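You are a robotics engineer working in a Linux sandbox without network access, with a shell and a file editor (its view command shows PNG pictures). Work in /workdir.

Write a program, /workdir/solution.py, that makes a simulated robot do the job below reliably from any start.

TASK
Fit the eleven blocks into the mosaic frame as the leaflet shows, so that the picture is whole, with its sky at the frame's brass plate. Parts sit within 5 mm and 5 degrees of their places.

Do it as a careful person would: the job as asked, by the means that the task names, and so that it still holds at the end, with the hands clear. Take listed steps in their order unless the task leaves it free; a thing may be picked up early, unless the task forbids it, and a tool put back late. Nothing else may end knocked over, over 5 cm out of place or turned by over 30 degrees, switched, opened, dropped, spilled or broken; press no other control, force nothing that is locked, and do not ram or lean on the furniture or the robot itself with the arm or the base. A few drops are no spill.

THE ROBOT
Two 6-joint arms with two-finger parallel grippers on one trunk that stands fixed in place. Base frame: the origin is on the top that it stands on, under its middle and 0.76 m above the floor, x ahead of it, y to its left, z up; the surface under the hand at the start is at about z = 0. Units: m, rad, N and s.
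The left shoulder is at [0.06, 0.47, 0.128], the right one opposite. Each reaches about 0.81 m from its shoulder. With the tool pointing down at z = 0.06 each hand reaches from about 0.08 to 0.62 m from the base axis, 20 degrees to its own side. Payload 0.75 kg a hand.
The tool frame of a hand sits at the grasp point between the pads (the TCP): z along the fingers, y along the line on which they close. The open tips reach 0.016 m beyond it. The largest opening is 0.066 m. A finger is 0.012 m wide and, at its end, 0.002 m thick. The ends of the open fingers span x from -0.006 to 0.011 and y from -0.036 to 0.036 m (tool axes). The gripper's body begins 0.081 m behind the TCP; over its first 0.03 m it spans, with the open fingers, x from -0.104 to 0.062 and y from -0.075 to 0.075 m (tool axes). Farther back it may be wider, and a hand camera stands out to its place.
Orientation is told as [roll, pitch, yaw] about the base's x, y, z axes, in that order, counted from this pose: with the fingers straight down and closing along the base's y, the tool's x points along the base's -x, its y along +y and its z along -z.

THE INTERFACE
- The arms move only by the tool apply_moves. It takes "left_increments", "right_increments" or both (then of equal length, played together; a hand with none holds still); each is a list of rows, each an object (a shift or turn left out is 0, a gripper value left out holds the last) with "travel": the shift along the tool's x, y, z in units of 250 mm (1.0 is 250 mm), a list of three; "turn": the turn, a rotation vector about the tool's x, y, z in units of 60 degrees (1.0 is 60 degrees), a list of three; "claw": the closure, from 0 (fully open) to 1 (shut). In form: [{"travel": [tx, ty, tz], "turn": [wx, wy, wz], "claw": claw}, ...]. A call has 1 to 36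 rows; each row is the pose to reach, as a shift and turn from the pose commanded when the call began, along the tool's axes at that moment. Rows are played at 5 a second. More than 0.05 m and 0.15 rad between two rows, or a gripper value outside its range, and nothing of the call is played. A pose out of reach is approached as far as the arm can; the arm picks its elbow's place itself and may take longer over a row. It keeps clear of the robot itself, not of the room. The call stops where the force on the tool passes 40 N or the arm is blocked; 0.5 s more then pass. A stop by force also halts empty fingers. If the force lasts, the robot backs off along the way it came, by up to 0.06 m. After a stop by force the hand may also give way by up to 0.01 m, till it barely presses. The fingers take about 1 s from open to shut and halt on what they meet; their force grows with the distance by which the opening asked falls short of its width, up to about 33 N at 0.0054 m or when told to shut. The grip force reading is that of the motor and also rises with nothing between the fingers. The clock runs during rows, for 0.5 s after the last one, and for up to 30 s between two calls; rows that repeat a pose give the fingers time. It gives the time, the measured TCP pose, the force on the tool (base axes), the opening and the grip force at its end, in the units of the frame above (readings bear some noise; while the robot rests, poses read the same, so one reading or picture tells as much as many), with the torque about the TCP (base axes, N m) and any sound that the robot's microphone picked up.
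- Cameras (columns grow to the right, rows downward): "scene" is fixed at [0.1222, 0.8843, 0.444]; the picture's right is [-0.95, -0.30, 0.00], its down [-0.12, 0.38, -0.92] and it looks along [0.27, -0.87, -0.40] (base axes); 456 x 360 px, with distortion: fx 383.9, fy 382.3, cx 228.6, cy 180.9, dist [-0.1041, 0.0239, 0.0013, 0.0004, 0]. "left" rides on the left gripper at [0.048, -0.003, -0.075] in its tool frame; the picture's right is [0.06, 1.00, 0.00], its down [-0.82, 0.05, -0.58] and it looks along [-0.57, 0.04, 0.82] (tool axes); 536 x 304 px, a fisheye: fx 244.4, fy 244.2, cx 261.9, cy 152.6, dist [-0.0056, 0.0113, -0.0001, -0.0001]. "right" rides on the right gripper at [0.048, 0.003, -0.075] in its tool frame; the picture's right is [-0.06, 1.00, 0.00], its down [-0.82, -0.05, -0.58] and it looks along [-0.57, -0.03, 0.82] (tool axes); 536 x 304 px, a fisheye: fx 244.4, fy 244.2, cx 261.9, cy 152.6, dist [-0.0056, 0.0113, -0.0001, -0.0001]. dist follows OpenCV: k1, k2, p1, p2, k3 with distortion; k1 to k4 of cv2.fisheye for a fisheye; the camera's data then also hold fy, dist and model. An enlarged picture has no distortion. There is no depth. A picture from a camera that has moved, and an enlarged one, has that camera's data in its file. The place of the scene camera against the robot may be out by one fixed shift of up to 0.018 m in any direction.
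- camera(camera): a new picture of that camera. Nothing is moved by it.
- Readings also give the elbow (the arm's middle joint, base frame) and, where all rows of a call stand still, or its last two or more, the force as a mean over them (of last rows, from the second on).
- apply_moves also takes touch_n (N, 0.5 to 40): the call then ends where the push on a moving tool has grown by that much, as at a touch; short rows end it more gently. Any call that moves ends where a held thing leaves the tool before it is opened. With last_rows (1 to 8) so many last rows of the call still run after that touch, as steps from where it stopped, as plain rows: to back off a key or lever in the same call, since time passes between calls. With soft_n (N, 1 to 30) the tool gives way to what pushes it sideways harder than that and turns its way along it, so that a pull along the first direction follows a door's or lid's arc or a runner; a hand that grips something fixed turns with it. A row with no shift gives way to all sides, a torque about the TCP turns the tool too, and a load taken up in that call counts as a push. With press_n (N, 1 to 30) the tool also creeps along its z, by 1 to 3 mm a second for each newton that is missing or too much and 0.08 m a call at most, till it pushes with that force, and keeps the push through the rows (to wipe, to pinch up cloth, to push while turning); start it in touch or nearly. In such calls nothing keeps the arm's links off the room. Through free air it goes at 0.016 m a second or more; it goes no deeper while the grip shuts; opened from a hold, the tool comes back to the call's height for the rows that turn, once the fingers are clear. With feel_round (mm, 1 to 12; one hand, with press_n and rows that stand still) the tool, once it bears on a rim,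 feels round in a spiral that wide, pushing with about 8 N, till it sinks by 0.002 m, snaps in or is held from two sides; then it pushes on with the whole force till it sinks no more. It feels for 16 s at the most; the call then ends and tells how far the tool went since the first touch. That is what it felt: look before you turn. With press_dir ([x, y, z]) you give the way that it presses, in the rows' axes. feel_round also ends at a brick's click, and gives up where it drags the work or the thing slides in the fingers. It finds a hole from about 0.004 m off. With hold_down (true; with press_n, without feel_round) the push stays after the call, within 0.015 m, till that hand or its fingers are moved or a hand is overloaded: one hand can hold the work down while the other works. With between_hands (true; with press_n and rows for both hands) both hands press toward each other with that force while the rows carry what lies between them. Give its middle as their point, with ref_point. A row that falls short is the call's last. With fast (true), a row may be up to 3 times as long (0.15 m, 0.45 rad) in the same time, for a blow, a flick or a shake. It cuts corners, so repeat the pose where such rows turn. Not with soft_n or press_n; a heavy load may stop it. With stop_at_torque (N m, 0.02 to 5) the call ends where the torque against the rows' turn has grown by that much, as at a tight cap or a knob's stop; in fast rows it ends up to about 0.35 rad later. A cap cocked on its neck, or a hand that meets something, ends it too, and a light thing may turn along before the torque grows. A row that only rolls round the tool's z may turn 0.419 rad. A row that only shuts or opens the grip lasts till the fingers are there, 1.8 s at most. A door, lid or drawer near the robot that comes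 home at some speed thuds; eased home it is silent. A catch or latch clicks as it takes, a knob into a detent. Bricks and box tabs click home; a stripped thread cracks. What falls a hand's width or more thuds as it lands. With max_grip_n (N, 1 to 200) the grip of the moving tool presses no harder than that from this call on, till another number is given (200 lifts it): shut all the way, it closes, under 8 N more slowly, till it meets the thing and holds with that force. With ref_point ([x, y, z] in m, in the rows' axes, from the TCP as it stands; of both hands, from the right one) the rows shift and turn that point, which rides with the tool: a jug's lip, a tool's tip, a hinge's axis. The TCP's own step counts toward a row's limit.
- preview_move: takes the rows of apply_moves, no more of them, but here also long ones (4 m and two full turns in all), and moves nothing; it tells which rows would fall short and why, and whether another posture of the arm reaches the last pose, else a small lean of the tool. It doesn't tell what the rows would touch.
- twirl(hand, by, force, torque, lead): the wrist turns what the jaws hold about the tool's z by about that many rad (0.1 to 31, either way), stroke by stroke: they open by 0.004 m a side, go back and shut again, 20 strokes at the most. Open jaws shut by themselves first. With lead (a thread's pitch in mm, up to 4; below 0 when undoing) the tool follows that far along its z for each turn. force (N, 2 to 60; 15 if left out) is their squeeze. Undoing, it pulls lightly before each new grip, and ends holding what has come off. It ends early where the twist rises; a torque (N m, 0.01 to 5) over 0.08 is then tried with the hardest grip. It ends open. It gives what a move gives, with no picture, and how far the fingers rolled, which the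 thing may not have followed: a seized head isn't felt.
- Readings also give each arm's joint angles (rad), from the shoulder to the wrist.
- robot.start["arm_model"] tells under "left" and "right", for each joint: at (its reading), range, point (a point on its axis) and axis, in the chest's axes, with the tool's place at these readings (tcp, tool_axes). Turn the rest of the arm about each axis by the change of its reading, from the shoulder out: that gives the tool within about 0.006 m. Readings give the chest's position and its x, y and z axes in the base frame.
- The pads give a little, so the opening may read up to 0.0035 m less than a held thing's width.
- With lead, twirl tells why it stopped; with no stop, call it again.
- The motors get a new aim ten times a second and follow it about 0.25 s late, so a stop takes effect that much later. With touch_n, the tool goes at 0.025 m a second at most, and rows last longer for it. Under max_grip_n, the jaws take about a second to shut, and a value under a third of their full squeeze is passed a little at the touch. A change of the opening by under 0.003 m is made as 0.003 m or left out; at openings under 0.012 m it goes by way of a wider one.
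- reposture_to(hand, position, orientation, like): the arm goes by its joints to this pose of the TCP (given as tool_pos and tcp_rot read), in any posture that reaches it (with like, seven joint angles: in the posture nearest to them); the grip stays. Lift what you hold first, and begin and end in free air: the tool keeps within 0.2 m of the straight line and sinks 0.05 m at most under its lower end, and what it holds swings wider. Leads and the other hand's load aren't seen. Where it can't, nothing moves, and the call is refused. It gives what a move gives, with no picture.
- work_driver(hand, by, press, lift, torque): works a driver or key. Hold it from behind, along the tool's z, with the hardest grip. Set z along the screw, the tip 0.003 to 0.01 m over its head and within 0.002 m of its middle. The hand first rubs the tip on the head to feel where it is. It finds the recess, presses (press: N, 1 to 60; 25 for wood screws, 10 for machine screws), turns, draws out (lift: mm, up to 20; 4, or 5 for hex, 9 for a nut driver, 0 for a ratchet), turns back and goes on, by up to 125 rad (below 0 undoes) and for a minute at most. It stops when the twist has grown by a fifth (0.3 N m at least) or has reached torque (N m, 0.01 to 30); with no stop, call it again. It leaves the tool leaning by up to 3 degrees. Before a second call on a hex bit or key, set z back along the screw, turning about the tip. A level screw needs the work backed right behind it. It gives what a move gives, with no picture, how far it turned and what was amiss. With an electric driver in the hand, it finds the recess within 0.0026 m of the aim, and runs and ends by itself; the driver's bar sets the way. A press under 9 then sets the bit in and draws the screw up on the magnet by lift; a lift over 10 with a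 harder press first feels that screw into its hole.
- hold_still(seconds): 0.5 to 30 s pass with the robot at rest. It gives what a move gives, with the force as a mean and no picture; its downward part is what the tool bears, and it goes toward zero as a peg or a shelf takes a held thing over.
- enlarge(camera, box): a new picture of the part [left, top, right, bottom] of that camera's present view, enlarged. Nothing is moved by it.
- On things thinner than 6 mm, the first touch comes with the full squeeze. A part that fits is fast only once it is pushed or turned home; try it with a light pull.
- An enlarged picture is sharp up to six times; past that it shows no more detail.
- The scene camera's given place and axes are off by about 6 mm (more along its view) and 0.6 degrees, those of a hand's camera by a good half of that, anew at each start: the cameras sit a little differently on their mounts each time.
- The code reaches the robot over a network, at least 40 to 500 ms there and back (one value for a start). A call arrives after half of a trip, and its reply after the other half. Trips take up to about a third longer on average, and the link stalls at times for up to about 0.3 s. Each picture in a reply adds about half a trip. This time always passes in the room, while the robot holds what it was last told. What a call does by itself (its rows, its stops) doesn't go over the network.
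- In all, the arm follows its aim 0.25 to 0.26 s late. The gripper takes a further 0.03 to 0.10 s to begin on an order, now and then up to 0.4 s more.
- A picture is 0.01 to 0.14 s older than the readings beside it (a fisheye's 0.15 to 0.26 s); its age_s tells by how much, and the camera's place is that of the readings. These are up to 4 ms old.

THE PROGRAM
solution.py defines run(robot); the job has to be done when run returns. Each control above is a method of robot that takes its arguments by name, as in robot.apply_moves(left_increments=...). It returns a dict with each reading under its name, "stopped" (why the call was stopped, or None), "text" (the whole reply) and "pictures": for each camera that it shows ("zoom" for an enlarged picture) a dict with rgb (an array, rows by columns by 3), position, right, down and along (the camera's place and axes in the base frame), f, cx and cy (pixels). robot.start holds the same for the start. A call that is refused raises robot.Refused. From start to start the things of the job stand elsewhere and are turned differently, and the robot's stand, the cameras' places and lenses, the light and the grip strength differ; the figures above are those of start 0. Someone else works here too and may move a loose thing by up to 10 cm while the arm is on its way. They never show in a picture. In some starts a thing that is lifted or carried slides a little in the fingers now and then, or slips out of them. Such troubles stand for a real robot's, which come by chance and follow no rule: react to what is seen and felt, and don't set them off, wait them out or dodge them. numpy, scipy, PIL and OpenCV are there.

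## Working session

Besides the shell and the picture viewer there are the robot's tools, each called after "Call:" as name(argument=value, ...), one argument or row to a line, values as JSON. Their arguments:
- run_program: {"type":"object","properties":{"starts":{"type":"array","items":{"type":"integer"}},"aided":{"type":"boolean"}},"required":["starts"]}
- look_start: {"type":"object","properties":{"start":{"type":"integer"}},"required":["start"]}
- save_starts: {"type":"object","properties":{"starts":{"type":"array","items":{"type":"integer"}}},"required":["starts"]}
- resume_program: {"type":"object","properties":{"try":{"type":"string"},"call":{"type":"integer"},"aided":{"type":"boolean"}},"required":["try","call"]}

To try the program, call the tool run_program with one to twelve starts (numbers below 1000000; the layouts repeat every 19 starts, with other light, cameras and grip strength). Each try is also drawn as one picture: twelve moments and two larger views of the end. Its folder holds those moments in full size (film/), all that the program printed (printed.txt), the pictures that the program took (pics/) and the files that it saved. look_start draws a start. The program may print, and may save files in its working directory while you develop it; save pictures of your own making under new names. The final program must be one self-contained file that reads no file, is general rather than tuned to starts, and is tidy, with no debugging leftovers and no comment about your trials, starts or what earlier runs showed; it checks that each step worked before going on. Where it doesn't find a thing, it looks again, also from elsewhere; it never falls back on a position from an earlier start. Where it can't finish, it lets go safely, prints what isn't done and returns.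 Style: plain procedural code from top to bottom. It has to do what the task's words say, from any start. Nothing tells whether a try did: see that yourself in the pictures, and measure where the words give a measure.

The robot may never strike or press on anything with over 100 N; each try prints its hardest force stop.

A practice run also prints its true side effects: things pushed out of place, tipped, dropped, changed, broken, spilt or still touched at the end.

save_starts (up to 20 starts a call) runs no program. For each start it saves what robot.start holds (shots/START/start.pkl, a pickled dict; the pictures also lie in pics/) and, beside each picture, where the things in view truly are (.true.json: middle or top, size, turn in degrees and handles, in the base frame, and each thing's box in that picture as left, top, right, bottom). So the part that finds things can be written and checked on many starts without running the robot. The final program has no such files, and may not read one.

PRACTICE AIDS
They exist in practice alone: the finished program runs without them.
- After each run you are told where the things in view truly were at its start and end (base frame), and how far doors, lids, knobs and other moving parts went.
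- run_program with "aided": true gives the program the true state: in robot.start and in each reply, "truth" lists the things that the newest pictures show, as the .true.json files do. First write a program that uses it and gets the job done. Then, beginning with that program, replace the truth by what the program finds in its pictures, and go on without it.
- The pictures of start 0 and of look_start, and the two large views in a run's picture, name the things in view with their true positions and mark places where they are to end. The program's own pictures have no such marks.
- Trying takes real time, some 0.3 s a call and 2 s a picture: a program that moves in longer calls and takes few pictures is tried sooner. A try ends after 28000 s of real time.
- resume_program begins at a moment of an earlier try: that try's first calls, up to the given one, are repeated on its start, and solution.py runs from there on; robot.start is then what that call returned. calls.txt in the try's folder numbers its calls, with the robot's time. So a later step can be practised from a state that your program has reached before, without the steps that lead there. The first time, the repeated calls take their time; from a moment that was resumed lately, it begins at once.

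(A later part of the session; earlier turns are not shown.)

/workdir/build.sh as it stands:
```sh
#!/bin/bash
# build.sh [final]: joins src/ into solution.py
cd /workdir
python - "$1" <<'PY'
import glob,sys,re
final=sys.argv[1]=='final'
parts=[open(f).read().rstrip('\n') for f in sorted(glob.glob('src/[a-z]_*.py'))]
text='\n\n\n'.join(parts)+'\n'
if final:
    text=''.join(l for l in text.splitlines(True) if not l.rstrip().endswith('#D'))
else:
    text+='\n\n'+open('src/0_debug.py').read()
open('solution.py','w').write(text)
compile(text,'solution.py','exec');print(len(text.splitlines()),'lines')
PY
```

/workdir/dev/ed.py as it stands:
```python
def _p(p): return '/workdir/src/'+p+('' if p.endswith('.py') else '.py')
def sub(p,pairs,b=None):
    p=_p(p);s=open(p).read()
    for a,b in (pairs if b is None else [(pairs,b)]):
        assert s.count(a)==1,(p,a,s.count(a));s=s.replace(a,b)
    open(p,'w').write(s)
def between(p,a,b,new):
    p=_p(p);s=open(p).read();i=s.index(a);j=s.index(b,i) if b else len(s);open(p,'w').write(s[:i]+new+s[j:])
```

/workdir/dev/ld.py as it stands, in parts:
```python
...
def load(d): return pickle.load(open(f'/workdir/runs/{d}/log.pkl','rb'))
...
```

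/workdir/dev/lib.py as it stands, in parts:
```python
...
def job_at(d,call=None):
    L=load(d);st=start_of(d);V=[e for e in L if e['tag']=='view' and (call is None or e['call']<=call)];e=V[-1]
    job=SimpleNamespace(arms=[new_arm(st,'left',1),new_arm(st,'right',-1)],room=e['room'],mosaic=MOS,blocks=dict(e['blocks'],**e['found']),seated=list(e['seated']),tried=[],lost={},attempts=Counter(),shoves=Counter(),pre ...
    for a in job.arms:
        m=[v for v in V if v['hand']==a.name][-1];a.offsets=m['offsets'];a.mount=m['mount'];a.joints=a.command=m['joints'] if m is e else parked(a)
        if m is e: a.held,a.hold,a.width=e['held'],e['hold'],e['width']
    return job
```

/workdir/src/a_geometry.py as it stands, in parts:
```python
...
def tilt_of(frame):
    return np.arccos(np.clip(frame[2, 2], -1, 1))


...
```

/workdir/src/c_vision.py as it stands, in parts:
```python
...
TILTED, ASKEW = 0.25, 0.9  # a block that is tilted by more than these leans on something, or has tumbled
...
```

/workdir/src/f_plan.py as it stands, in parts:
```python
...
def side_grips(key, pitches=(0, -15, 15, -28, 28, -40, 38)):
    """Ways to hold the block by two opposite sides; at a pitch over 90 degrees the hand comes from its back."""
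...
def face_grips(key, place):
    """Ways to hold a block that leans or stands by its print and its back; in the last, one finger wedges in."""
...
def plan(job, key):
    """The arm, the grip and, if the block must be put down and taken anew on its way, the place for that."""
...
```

Call:
run_program(
  starts=[123,140,141],
  aided=true,
)

```text
start 123: the program ran to its end; ended at 759 s after 291 calls; force stops 0; side effects: none; picture: runs/037_start123/film.png
truly, at the start (base frame, m): square mosaic block middle [0.288, -0.379, 0.019], turned 142.0 degrees; short mosaic block middle [0.375, -0.363, 0.019], turned 48.0 degrees; middling mosaic block middle [0.408, -0.27, 0.019], turned 92.0 degrees; corner mosaic block middle [0.188, -0.233, 0.01], turned -112.0 degrees; hook mosaic block middle [0.303, -0.202, 0.019], turned 128.0 degrees; tee mosaic block middle [0.408, 0.185, 0.019], turned 89.0 degrees; notched mosaic block middle [0.292, 0.273, 0.019], turned -88.0 degrees; thick mosaic block middle [0.432, -0.171, 0.019], turned 85.0 degrees; long mosaic block middle [0.266, 0.423, 0.016], turned -78.0 degrees; zigzag mosaic block middle [0.267, 0.182, 0.019], turned -10.0 degrees; boot mosaic block middle [0.392, 0.323, 0.019], turned -23.0 degrees; mosaic leaflet middle [0.555, 0.18, 0.143], turned -90.0 degrees; mosaic frame middle [0.35, 0.0, 0.021], turned -90.0 degrees; drying box door middle [0.501, -0.226, 0.127], turned to 0.0 degrees (shut 0.0, open 110.0); mosaic work board middle [0.35, 0.0, 0.008], turned -90.0 degrees; paint cup middle [0.42, 0.45, 0.03], turned -90.0 degrees
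truly, at the end (base frame, m): square mosaic block middle [0.288, -0.379, 0.019], turned 142.0 degrees; short mosaic block middle [0.375, -0.363, 0.019], turned 48.0 degrees; middling mosaic block middle [0.144, 0.222, 0.01], turned 59.0 degrees; corner mosaic block middle [0.188, -0.233, 0.01], turned -112.0 degrees; hook mosaic block middle [0.319, -0.241, 0.019], turned -93.0 degrees; tee mosaic block middle [0.41, 0.171, 0.019], turned -69.0 degrees; notched mosaic block middle [0.292, 0.273, 0.019], turned -88.0 degrees; thick mosaic block middle [0.42, -0.18, 0.019], turned 94.0 degrees; long mosaic block middle [0.182, 0.246, 0.024], turned -107.0 degrees; zigzag mosaic block middle [0.309, 0.187, 0.019], turned -10.0 degrees; boot mosaic block middle [0.433, 0.363, 0.019], turned 98.0 degrees; paint cup middle [0.42, 0.45, 0.03], turned -90.0 degrees; drying box knob middle [0.494, -0.404, 0.08], turned to -35.0 degrees (shut -35.0, open 35.0); drying box plug middle [0.42, -0.598, 0.16], turned 180.0 degrees; drying box door middle [0.501, -0.226, 0.127], turned to 0.0 degrees (shut 0.0, open 110.0); glue bowl middle [0.42, 0.565, 0.021], turned -90.0 degrees
truly, parts that move: drying box door turns from 0 (shut) to 110 (open) degrees: 0 at the start, 0 to 0 on the way, 0 at the end; drying box knob turns from -35 (shut) to 35 (open) degrees: -35 at the start, -35 to -35 on the way, -35 at the end
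108 SETBACK the fingers missed the thick block
Not done: the picture was not seen whole. Blocks not in place: square, short, middling, corner, tee, hook, thick, notched, zigzag, long, boot. Last trouble: the fingers missed the thick block.
291 END  worst 0.0 mm 0.0 deg

start 140: the program ran to its end; ended at 779 s after 305 calls; force stops 0; side effects: none; picture: runs/037_start140/film.png
truly, at the start (base frame, m): square mosaic block middle [0.266, -0.366, 0.019], turned -178.0 degrees; short mosaic block middle [0.398, -0.416, 0.015], turned 60.0 degrees; middling mosaic block middle [0.467, -0.276, 0.019], turned 178.0 degrees; corner mosaic block middle [0.247, -0.271, 0.019], turned -157.0 degrees; hook mosaic block middle [0.292, -0.185, 0.019], turned -89.0 degrees; tee mosaic block middle [0.425, 0.177, 0.019], turned -170.0 degrees; notched mosaic block middle [0.292, 0.273, 0.019], turned -88.0 degrees; thick mosaic block middle [0.408, -0.185, 0.019], turned 91.0 degrees; long mosaic block middle [0.324, 0.418, 0.017], turned 83.0 degrees; zigzag mosaic block middle [0.292, 0.185, 0.019], turned -92.0 degrees; boot mosaic block middle [0.417, 0.353, 0.019], turned 72.0 degrees; drying box door middle [0.501, -0.226, 0.127], turned to 0.0 degrees (shut 0.0, open 110.0); mosaic frame middle [0.35, 0.0, 0.021], turned -90.0 degrees; mosaic work board middle [0.35, 0.0, 0.008], turned -90.0 degrees; mosaic leaflet middle [0.555, 0.18, 0.143], turned -90.0 degrees; drying box knob middle [0.494, -0.404, 0.08], turned to -35.0 degrees (shut -35.0, open 35.0)
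truly, at the end (base frame, m): square mosaic block middle [0.174, -0.175, 0.01], turned -144.0 degrees; short mosaic block middle [0.398, -0.416, 0.015], turned 60.0 degrees; middling mosaic block middle [0.467, -0.276, 0.019], turned 178.0 degrees; corner mosaic block middle [0.348, -0.3, 0.019], turned -148.0 degrees; hook mosaic block middle [0.289, -0.168, 0.019], turned -112.0 degrees; tee mosaic block middle [0.169, 0.234, 0.01], turned -90.0 degrees; notched mosaic block middle [0.351, 0.298, 0.019], turned 91.0 degrees; thick mosaic block middle [0.408, -0.185, 0.019], turned 91.0 degrees; long mosaic block middle [0.324, 0.418, 0.017], turned 83.0 degrees; zigzag mosaic block middle [0.292, 0.185, 0.019], turned -92.0 degrees; boot mosaic block middle [0.417, 0.353, 0.019], turned 72.0 degrees; paint cup middle [0.42, 0.45, 0.03], turned -90.0 degrees; drying box plug middle [0.42, -0.598, 0.16], turned 180.0 degrees; drying box knob middle [0.494, -0.404, 0.08], turned to -35.0 degrees (shut -35.0, open 35.0); drying box door middle [0.501, -0.226, 0.127], turned to 0.0 degrees (shut 0.0, open 110.0); glue bowl middle [0.42, 0.565, 0.021], turned -90.0 degrees
truly, parts that move: drying box door turns from 0 (shut) to 110 (open) degrees: 0 at the start, 0 to 0 on the way, 0 at the end; drying box knob turns from -35 (shut) to 35 (open) degrees: -35 at the start, -35 to -35 on the way, -35 at the end
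224 SETBACK the left arm was stopped: stopped in row 5 (left hand): the held thing left the tool; the commanded pose is now the measured one
Not done: the picture was not seen whole. Blocks not in place: square, short, middling, corner, tee, hook, thick, notched, zigzag, long, boot. Last trouble: the left arm was stopped: stopped in row 5 (left hand): the held thing left the tool; the commanded pose is now the measured one.
305 END  worst 0.0 mm 0.0 deg

start 141: the program ran to its end; ended at 713 s after 299 calls; force stops 0; side effects: none; picture: runs/037_start141/film.png
truly, at the start (base frame, m): square mosaic block middle [0.239, -0.463, 0.017], turned 147.0 degrees; short mosaic block middle [0.387, -0.437, 0.019], turned 156.0 degrees; middling mosaic block middle [0.358, -0.32, 0.019], turned 92.0 degrees; corner mosaic block middle [0.197, -0.318, 0.019], turned 139.0 degrees; hook mosaic block middle [0.242, -0.235, 0.019], turned -89.0 degrees; tee mosaic block middle [0.358, 0.135, 0.019], turned 89.0 degrees; notched mosaic block middle [0.223, 0.234, 0.019], turned 16.0 degrees; thick mosaic block middle [0.358, -0.235, 0.019], turned 91.0 degrees; long mosaic block middle [0.269, 0.375, 0.016], turned 84.0 degrees; zigzag mosaic block middle [0.242, 0.135, 0.019], turned -92.0 degrees; boot mosaic block middle [0.363, 0.271, 0.019], turned 124.0 degrees; mosaic leaflet middle [0.505, 0.13, 0.143], turned -90.0 degrees; drying box door middle [0.451, -0.276, 0.127], turned to 0.0 degrees (shut 0.0, open 110.0); mosaic frame middle [0.3, -0.05, 0.021], turned -90.0 degrees; mosaic work board middle [0.3, -0.05, 0.008], turned -90.0 degrees; press screw middle [0.67, 0.119, 0.203], turned to 0.0 degrees (shut 0.0, open 1620.0)
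truly, at the end (base frame, m): square mosaic block middle [0.09, -0.211, 0.01], turned -129.0 degrees; short mosaic block middle [0.303, 0.307, 0.019], turned -62.0 degrees; middling mosaic block middle [0.301, -0.351, 0.019], turned -151.0 degrees; corner mosaic block middle [0.197, -0.318, 0.019], turned 139.0 degrees; hook mosaic block middle [0.242, -0.235, 0.019], turned -89.0 degrees; tee mosaic block middle [0.33, 0.219, 0.028], turned 86.0 degrees; notched mosaic block middle [0.214, 0.241, 0.019], turned 179.0 degrees; thick mosaic block middle [0.358, -0.235, 0.019], turned 91.0 degrees; long mosaic block middle [0.049, 0.159, 0.01], turned -113.0 degrees; zigzag mosaic block middle [0.242, 0.135, 0.019], turned -92.0 degrees; boot mosaic block middle [0.363, 0.271, 0.019], turned 124.0 degrees; paint cup middle [0.37, 0.4, 0.03], turned -90.0 degrees; drying box knob middle [0.444, -0.454, 0.08], turned to -35.0 degrees (shut -35.0, open 35.0); drying box door middle [0.451, -0.276, 0.127], turned to 0.0 degrees (shut 0.0, open 110.0); glue bowl middle [0.37, 0.515, 0.021], turned -90.0 degrees; bead jar lid middle [0.52, 0.41, 0.087], turned -90.0 degrees
truly, parts that move: drying box door turns from 0 (shut) to 110 (open) degrees: 0 at the start, 0 to 0 on the way, 0 at the end; press screw turns from 0 (shut) to 1620 (open) degrees: 0 at the start, 0 to 0 on the way, 0 at the end; drying box knob turns from -35 (shut) to 35 (open) degrees: -35 at the start, -35 to -35 on the way, -35 at the end
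251 SETBACK no plan T
Not done: the picture was not seen whole. Blocks not in place: square, short, middling, corner, tee, hook, thick, notched, zigzag, long, boot. Last trouble: none.
299 END  worst 0.0 mm 0.0 deg
```

```bash
cd /workdir; for s in 123 140 141; do echo == $s; grep -E "DROPPED|STATE|RESULT|SETBACK| plan |round" runs/037_start$s/say.txt | cut -c1-150; done; grep -B14 "fingers missed" runs/037_start123/say.txt | cut -c1-170
```

```text
== 123
53 147s DROPPED P
64 177s round P 4 0.84 [1.0 -0.6 0.8] yaw 67.6 tilt 178.3/180; 0.83 [1.0 -0.6 0.8] yaw 67.4 tilt 178.4/180; 0.83 [1.0 -0.6 0.8] yaw 70.6 tilt 178.4/18
64 177s STATE P 178 [1.0 -0.6 0.8] yaw 67.6 tilt 178.3/180
64 177s plan P right cost 3.37 at [0.0 7.0 -14.6] width 0.055 yaw 90 pitch 45 stage [60.0 -180.0 29.0 0.0 0.0 1570.8]
98 274s round P 4 0.79 [1.4 0.1 -0.4] yaw -1.4 tilt 89.6/90; 0.79 [1.4 0.0 -0.4] yaw -1.3 tilt 89.6/90; 0.79 [1.4 0.1 -0.4] yaw -1.4 tilt 89.6/90;
98 274s STATE P 90 [1.4 0.1 -0.4] yaw -1.4 tilt 89.6/90
98 274s plan P right cost 4.06 at [-0.1 33.0 -10.0] width 0.02 yaw 1 pitch 0 stage [60.0 -180.0 29.0 0.0 0.0 1570.8]
108 313s SETBACK the fingers missed the thick block
108 313s STATE P 90 [-0.3 1.6 -0.8] yaw 0.3 tilt 89.9/90
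108 313s plan P right cost 4.19 at [-0.0 33.0 -10.0] width 0.02 yaw 15 pitch 0 stage [60.0 -180.0 29.0 0.0 0.0 1570.8]
132 351s STATE P 0 [1.6 -0.1 0.3] yaw -0.4 tilt 0.0/0
132 351s RESULT P True
147 384s DROPPED m
151 396s STATE m 0 [2.3 0.1 -3.2] yaw 0.1 tilt 0.0/0
151 396s RESULT m True
166 428s DROPPED k
176 456s round k 4 0.77 [1.7 -1.3 -0.2] yaw 38.6 tilt 90.0/90; 0.77 [1.7 -1.3 -0.2] yaw 38.6 tilt 90.0/90; 0.77 [1.7 -1.3 -0.2] yaw 38.6 tilt 90.0/90;
176 456s STATE k 90 [1.7 -1.3 -0.2] yaw 38.6 tilt 90.0/90
176 456s plan k right cost 3.36 at [-19.0 28.1 -10.0] width 0.02 yaw -91 pitch 0 stage [-30.0 -240.0 29.0 -0.0 -0.0 -1570.8]
201 521s STATE k 0 [1.4 -1.8 -1.2] yaw 0.0 tilt 0.0/0
201 521s RESULT k True
217 558s DROPPED B
220 567s STATE B 0 [1.5 -3.6 0.5] yaw 0.5 tilt 0.0/0
220 567s RESULT B True
238 607s DROPPED T
248 637s round T 4 0.79 [1.8 -2.1 0.6] yaw -43.7 tilt 90.0/90; 0.79 [1.8 -2.1 0.6] yaw -43.7 tilt 90.0/90; 0.79 [1.8 -2.1 0.6] yaw -43.7 tilt 90.0/90;
248 637s STATE T 90 [1.8 -2.1 0.6] yaw -43.7 tilt 90.0/90
248 637s plan T left cost 3.22 at [-17.5 17.6 -10.0] width 0.02 yaw -121 pitch 0 stage [60.0 180.0 29.0 0.0 0.0 -1047.2]
273 719s STATE T 0 [0.9 -3.1 2.0] yaw -0.1 tilt 0.0/0
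273 719s RESULT T True
287 748s DROPPED L
290 754s STATE L 13 [3.4 -0.5 -6.9] yaw -0.2 tilt 13.1/14
290 754s RESULT L True
== 140
33 72s round h 4 0.37 [-101.8 226.3 -3.9] yaw 122.6 tilt 21.8/14;
59 147s DROPPED N
70 175s round N 4 0.77 [-1.7 -1.3 0.9] yaw 14.8 tilt 90.6/90; 0.76 [-1.7 -1.3 0.9] yaw 14.8 tilt 90.6/90; 0.76 [-1.7 -1.3 0.9] yaw 14.8 tilt 90.6/90;
70 175s STATE N 91 [-1.7 -1.3 0.9] yaw 14.8 tilt 90.6/90
70 175s plan N left cost 3.37 at [-19.0 -28.0 -10.0] width 0.02 yaw 90 pitch 0 stage [0.0 300.0 29.0 0.0 0.0 1570.8]
92 232s STATE N 0 [-1.1 -1.3 -1.0] yaw -0.0 tilt 0.0/0
92 232s RESULT N True
110 266s DROPPED c
121 294s round c 4 0.64 [-2.4 1.5 -0.4] yaw -0.2 tilt 90.2/90; 0.64 [-2.4 1.5 -0.5] yaw -0.2 tilt 90.2/90; 0.64 [-2.4 1.5 -0.5] yaw -0.2 tilt 90.2/90;
121 294s STATE c 90 [-2.4 1.5 -0.4] yaw -0.2 tilt 90.2/90
121 294s plan c right cost 2.89 at [-14.0 19.0 -10.0] width 0.02 yaw -15 pitch 0 stage [0.0 -300.0 29.0 -0.0 -0.0 -2618.0]
142 349s STATE c 0 [-1.9 0.9 -1.2] yaw 0.1 tilt 0.0/0
142 349s RESULT c True
158 383s DROPPED S
168 414s round S 3 0.80 [-2.2 0.3 -2.2] yaw 92.5 tilt 89.8/90; 0.80 [-2.5 -0.7 -3.3] yaw 0.6 tilt 91.2/90; 0.78 [-2.5 -0.7 -3.6] yaw -90.4 tilt 88.7/9
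168 414s STATE S 90 [-2.2 0.3 -2.2] yaw 92.5 tilt 89.8/90
168 414s plan S right cost 3.79 at [5.0 13.8 -10.0] width 0.02 yaw 103 pitch 0 stage [-180.0 -180.0 20.0 0.0 0.0 -1047.2]
189 465s STATE S 0 [-2.4 -0.2 -6.5] yaw -0.2 tilt 0.0/0
189 465s RESULT S True
206 498s DROPPED T
215 528s round T 3 0.84 [0.4 2.1 -0.8] yaw -0.2 tilt 89.7/90; 0.84 [0.4 2.1 -0.8] yaw -0.2 tilt 89.7/90; 0.84 [0.4 2.1 -0.8] yaw -0.2 tilt 89.7/90;
215 528s STATE T 90 [0.4 2.1 -0.8] yaw -0.2 tilt 89.7/90
215 528s plan T left cost 3.12 at [19.0 0.0 -10.0] width 0.02 yaw 90 pitch 0 stage [-180.0 240.0 20.0 0.0 0.0 -1047.2]
224 564s SETBACK the left arm was stopped: stopped in row 5 (left hand): the held thing left the tool; the commanded pose is now the measured one
233 591s round T 3 0.87 [0.2 1.7 -0.9] yaw 0.4 tilt 89.6/90; 0.87 [0.2 1.7 -0.9] yaw 0.5 tilt 89.6/90; 0.87 [0.2 1.7 -0.9] yaw 0.5 tilt 89.6/90;
233 591s STATE T 90 [0.2 1.7 -0.9] yaw 0.4 tilt 89.6/90
233 591s plan T left cost 3.37 at [5.0 0.0 -10.0] width 0.02 yaw 105 pitch 0 stage [-180.0 240.0 20.0 -0.0 -0.0 -1570.8]
255 645s STATE T 0 [1.4 0.8 -2.3] yaw 0.4 tilt 0.0/0
255 645s RESULT T True
272 683s DROPPED k
281 717s round k 2 0.74 [-1.5 -1.2 -2.7] yaw 35.7 tilt 89.8/90; 0.71 [-1.0 -0.3 -1.7] yaw 34.2 tilt 89.7/90; 0.65 [-0.2 0.8 0.2] yaw 37.6 tilt 89.4/90
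281 717s STATE k 90 [-1.5 -1.2 -2.7] yaw 35.7 tilt 89.8/90
281 717s plan k right cost 4.4 at [17.0 18.0 -10.0] width 0.02 yaw -64 pitch 0 stage [-60.0 -180.0 29.0 -0.0 -0.0 -2094.4]
304 775s STATE k 0 [-2.0 0.3 -1.3] yaw 0.5 tilt 0.0/0
304 775s RESULT k True
== 141
37 86s DROPPED S
40 93s STATE S 0 [-0.2 -2.0 -1.5] yaw 0.3 tilt 0.0/0
40 93s RESULT S True
56 124s DROPPED L
59 132s STATE L 4 [-1.2 -0.3 -2.8] yaw -0.0 tilt 4.5/0
59 132s RESULT L True
75 162s DROPPED h
87 191s round h 4 0.83 [-1.4 -0.1 -0.4] yaw 0.9 tilt 89.1/90; 0.82 [-1.6 0.0 -0.1] yaw -179.4 tilt 89.9/90; 0.82 [-1.6 0.0 -0.1] yaw -179.4 tilt 89.9/
87 191s STATE h 89 [-1.4 -0.1 -0.4] yaw 0.9 tilt 89.1/90
87 191s plan h left cost 3.61 at [-5.0 14.0 -10.0] width 0.02 yaw 75 pitch 0 stage [0.0 360.0 29.0 0.0 0.0 2094.4]
110 250s STATE h 0 [-2.5 -0.7 0.5] yaw -0.1 tilt 0.0/0
110 250s RESULT h True
127 278s DROPPED m
137 306s round m 3 0.67 [-1.9 -1.5 -0.6] yaw 179.8 tilt 89.3/90; 0.66 [-2.3 -0.8 0.1] yaw -1.4 tilt 89.4/90; 0.63 [-2.1 -0.1 1.0] yaw -1.4 tilt 90.3/9
137 306s STATE m 89 [-1.9 -1.5 -0.6] yaw 179.8 tilt 89.3/90
137 306s plan m right cost 3.22 at [0.0 19.0 -10.0] width 0.02 yaw -28 pitch 0 stage [0.0 -300.0 29.0 -0.0 -0.0 -2094.4]
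168 375s round m 4 0.80 [0.1 -1.9 -1.2] yaw -97.3 tilt 178.1/180; 0.80 [0.1 -1.9 -1.2] yaw -97.3 tilt 178.1/180; 0.80 [0.1 -2.0 -1.3] yaw 83.8 tilt 17
168 375s STATE m 178 [0.1 -1.9 -1.2] yaw -97.3 tilt 178.1/180
168 375s plan m right cost 4.22 at [0.0 0.0 -14.6] width 0.027 yaw -90 pitch -45 stage [0.0 -300.0 29.0 0.0 0.0 0.0]
201 456s round m 4 0.87 [1.0 -2.5 -3.8] yaw 0.8 tilt 89.7/90; 0.87 [1.0 -2.5 -3.8] yaw 0.8 tilt 89.7/90; 0.87 [1.0 -2.5 -3.8] yaw 0.8 tilt 89.7/90;
201 456s STATE m 90 [1.0 -2.5 -3.8] yaw 0.8 tilt 89.7/90
201 456s plan m right cost 2.5 at [0.0 -19.0 -10.0] width 0.02 yaw 0 pitch 0 stage [0.0 -300.0 29.0 -0.0 -0.0 -2618.0]
224 512s STATE m 0 [-0.1 -3.9 -0.9] yaw -0.2 tilt 0.0/0
224 512s RESULT m True
240 542s DROPPED T
251 570s round T 4 0.84 [-1.6 0.5 1.1] yaw 176.4 tilt 159.3/159; 0.84 [-1.6 0.5 1.1] yaw 176.4 tilt 159.3/159; 0.83 [-1.7 0.5 1.3] yaw 176.4 tilt 158.
251 570s STATE T 159 [-1.6 0.5 1.1] yaw 176.4 tilt 159.3/159
251 570s SETBACK no plan T
251 570s RESULT T True
265 617s DROPPED N
273 645s round N 2 0.91 [-1.0 -1.1 1.3] yaw 0.6 tilt 89.0/90; 0.91 [-1.0 -1.1 1.2] yaw 0.6 tilt 89.1/90; 0.91 [-1.0 -1.2 1.3] yaw 0.5 tilt 89.1/90;
273 645s STATE N 89 [-1.0 -1.1 1.3] yaw 0.6 tilt 89.0/90
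273 645s plan N left cost 3.82 at [-0.0 -33.0 -10.0] width 0.02 yaw -15 pitch 0 stage [-90.0 300.0 29.0 0.0 0.0 3141.6]
298 709s STATE N 0 [-1.0 0.3 -1.0] yaw -0.3 tilt 0.0/0
298 709s RESULT N True
82 235s   before [8.9] [1.3 2.8 -0.5] yaw 0.7 tilt 90.6/90
84 237s   opened [1.3 3.8 -0.5] yaw 0.7 tilt 90.6/90
86 239s   drawn [1.3 3.8 -0.5] yaw 0.7 tilt 90.6/90
98 274s round P 4 0.79 [1.4 0.1 -0.4] yaw -1.4 tilt 89.6/90; 0.79 [1.4 0.0 -0.4] yaw -1.3 tilt 89.6/90; 0.79 [1.4 0.1 -0.4] yaw -1.4 tilt 89.6/90;
98 274s found P 0.79 off [1.4 0.1 -0.4] yaw -1.4 tilt 89.6/90
98 274s STATE P 90 [1.4 0.1 -0.4] yaw -1.4 tilt 89.6/90
98 274s plan P right cost 4.06 at [-0.1 33.0 -10.0] width 0.02 yaw 1 pitch 0 stage [60.0 -180.0 29.0 0.0 0.0 1570.8]
100 301s   sight P 0.85 moved [-0.5 1.2 -0.2 6.4 2.7 3.3] off [1.0 1.2 -0.6] yaw -0.8 tilt 89.8/90
102 304s   sight P 0.85 moved [-0.2 0.4 -0.2 2.2 1.3 0.2] off [0.7 1.6 -0.8] yaw -0.7 tilt 89.9/90
102 304s       inch [2.4 1.4 -1.5 4.1 -0.9 1.8] step [0.0 6.1 -0.0 -10.8 -12.0 9.7] [0.0 0.0 0.0 0.0 0.0 0.0]
103 306s       inch [0.2 -1.6 0.3 -3.2 5.3 2.2] step [0.0 0.0 -0.0 -5.0 6.2 0.0] [0.0 0.0 0.0 -0.0 -0.0 0.0]
104 308s       inch [4.9 0.1 -6.9 5.7 2.4 0.0] step [-11.2 16.9 0.0 0.0 -23.7 0.0] [0.0 0.0 0.0 -0.0 0.0 0.0]
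105 309s       inch [1.2 -1.6 -5.1 -8.4 8.1 -2.1] step [-3.1 11.3 0.0 -3.5 0.0 1.7] [-0.0 0.0 0.0 0.0 -0.0 0.0]
106 310s   at grip [-0.1 0.8 1.4 3.2 -5.8 -4.0]
108 313s SETBACK the fingers missed the thick block
```

```bash
cd /workdir/dev; python - <<'E'
from ed import *
between('f_plan','''    if tilt_of(place) > np.pi - TILTED:
        return side_grips''','\n\ndef is_upright','''    tilt = tilt_of(place)
    return ((side_grips(key) if tilt < ASKEW else [])
            + (side_grips(key, (135, 225)) if tilt > np.pi - ASKEW else [])
            + (face_grips(key, place) if TILTED < tilt < np.pi - TILTED else []))
''')
E
cat > t30.py <<'E'
from lib import *
job=job_at('037_start141',251)
L=load('037_start141')
for e in L:
    if e['tag']=='view' and e['call']<=251 and 'T' in e['found']: job.blocks['T']=e['found']['T']
print(np.degrees(tilt_of(job.blocks['T'])))
t=time.time();print(plan(job,'T') is not None,time.time()-t)
E
python t30.py; cd ..; ./build.sh
```

```text
159.31675207155286
plan T left cost 3.52 at [14.0 0.0 -14.6] width 0.027 yaw 0 pitch 45 stage [30.0 240.0 29.0 -0.0 -0.0 -1570.8]
True 1.6763246059417725
2160 lines
```

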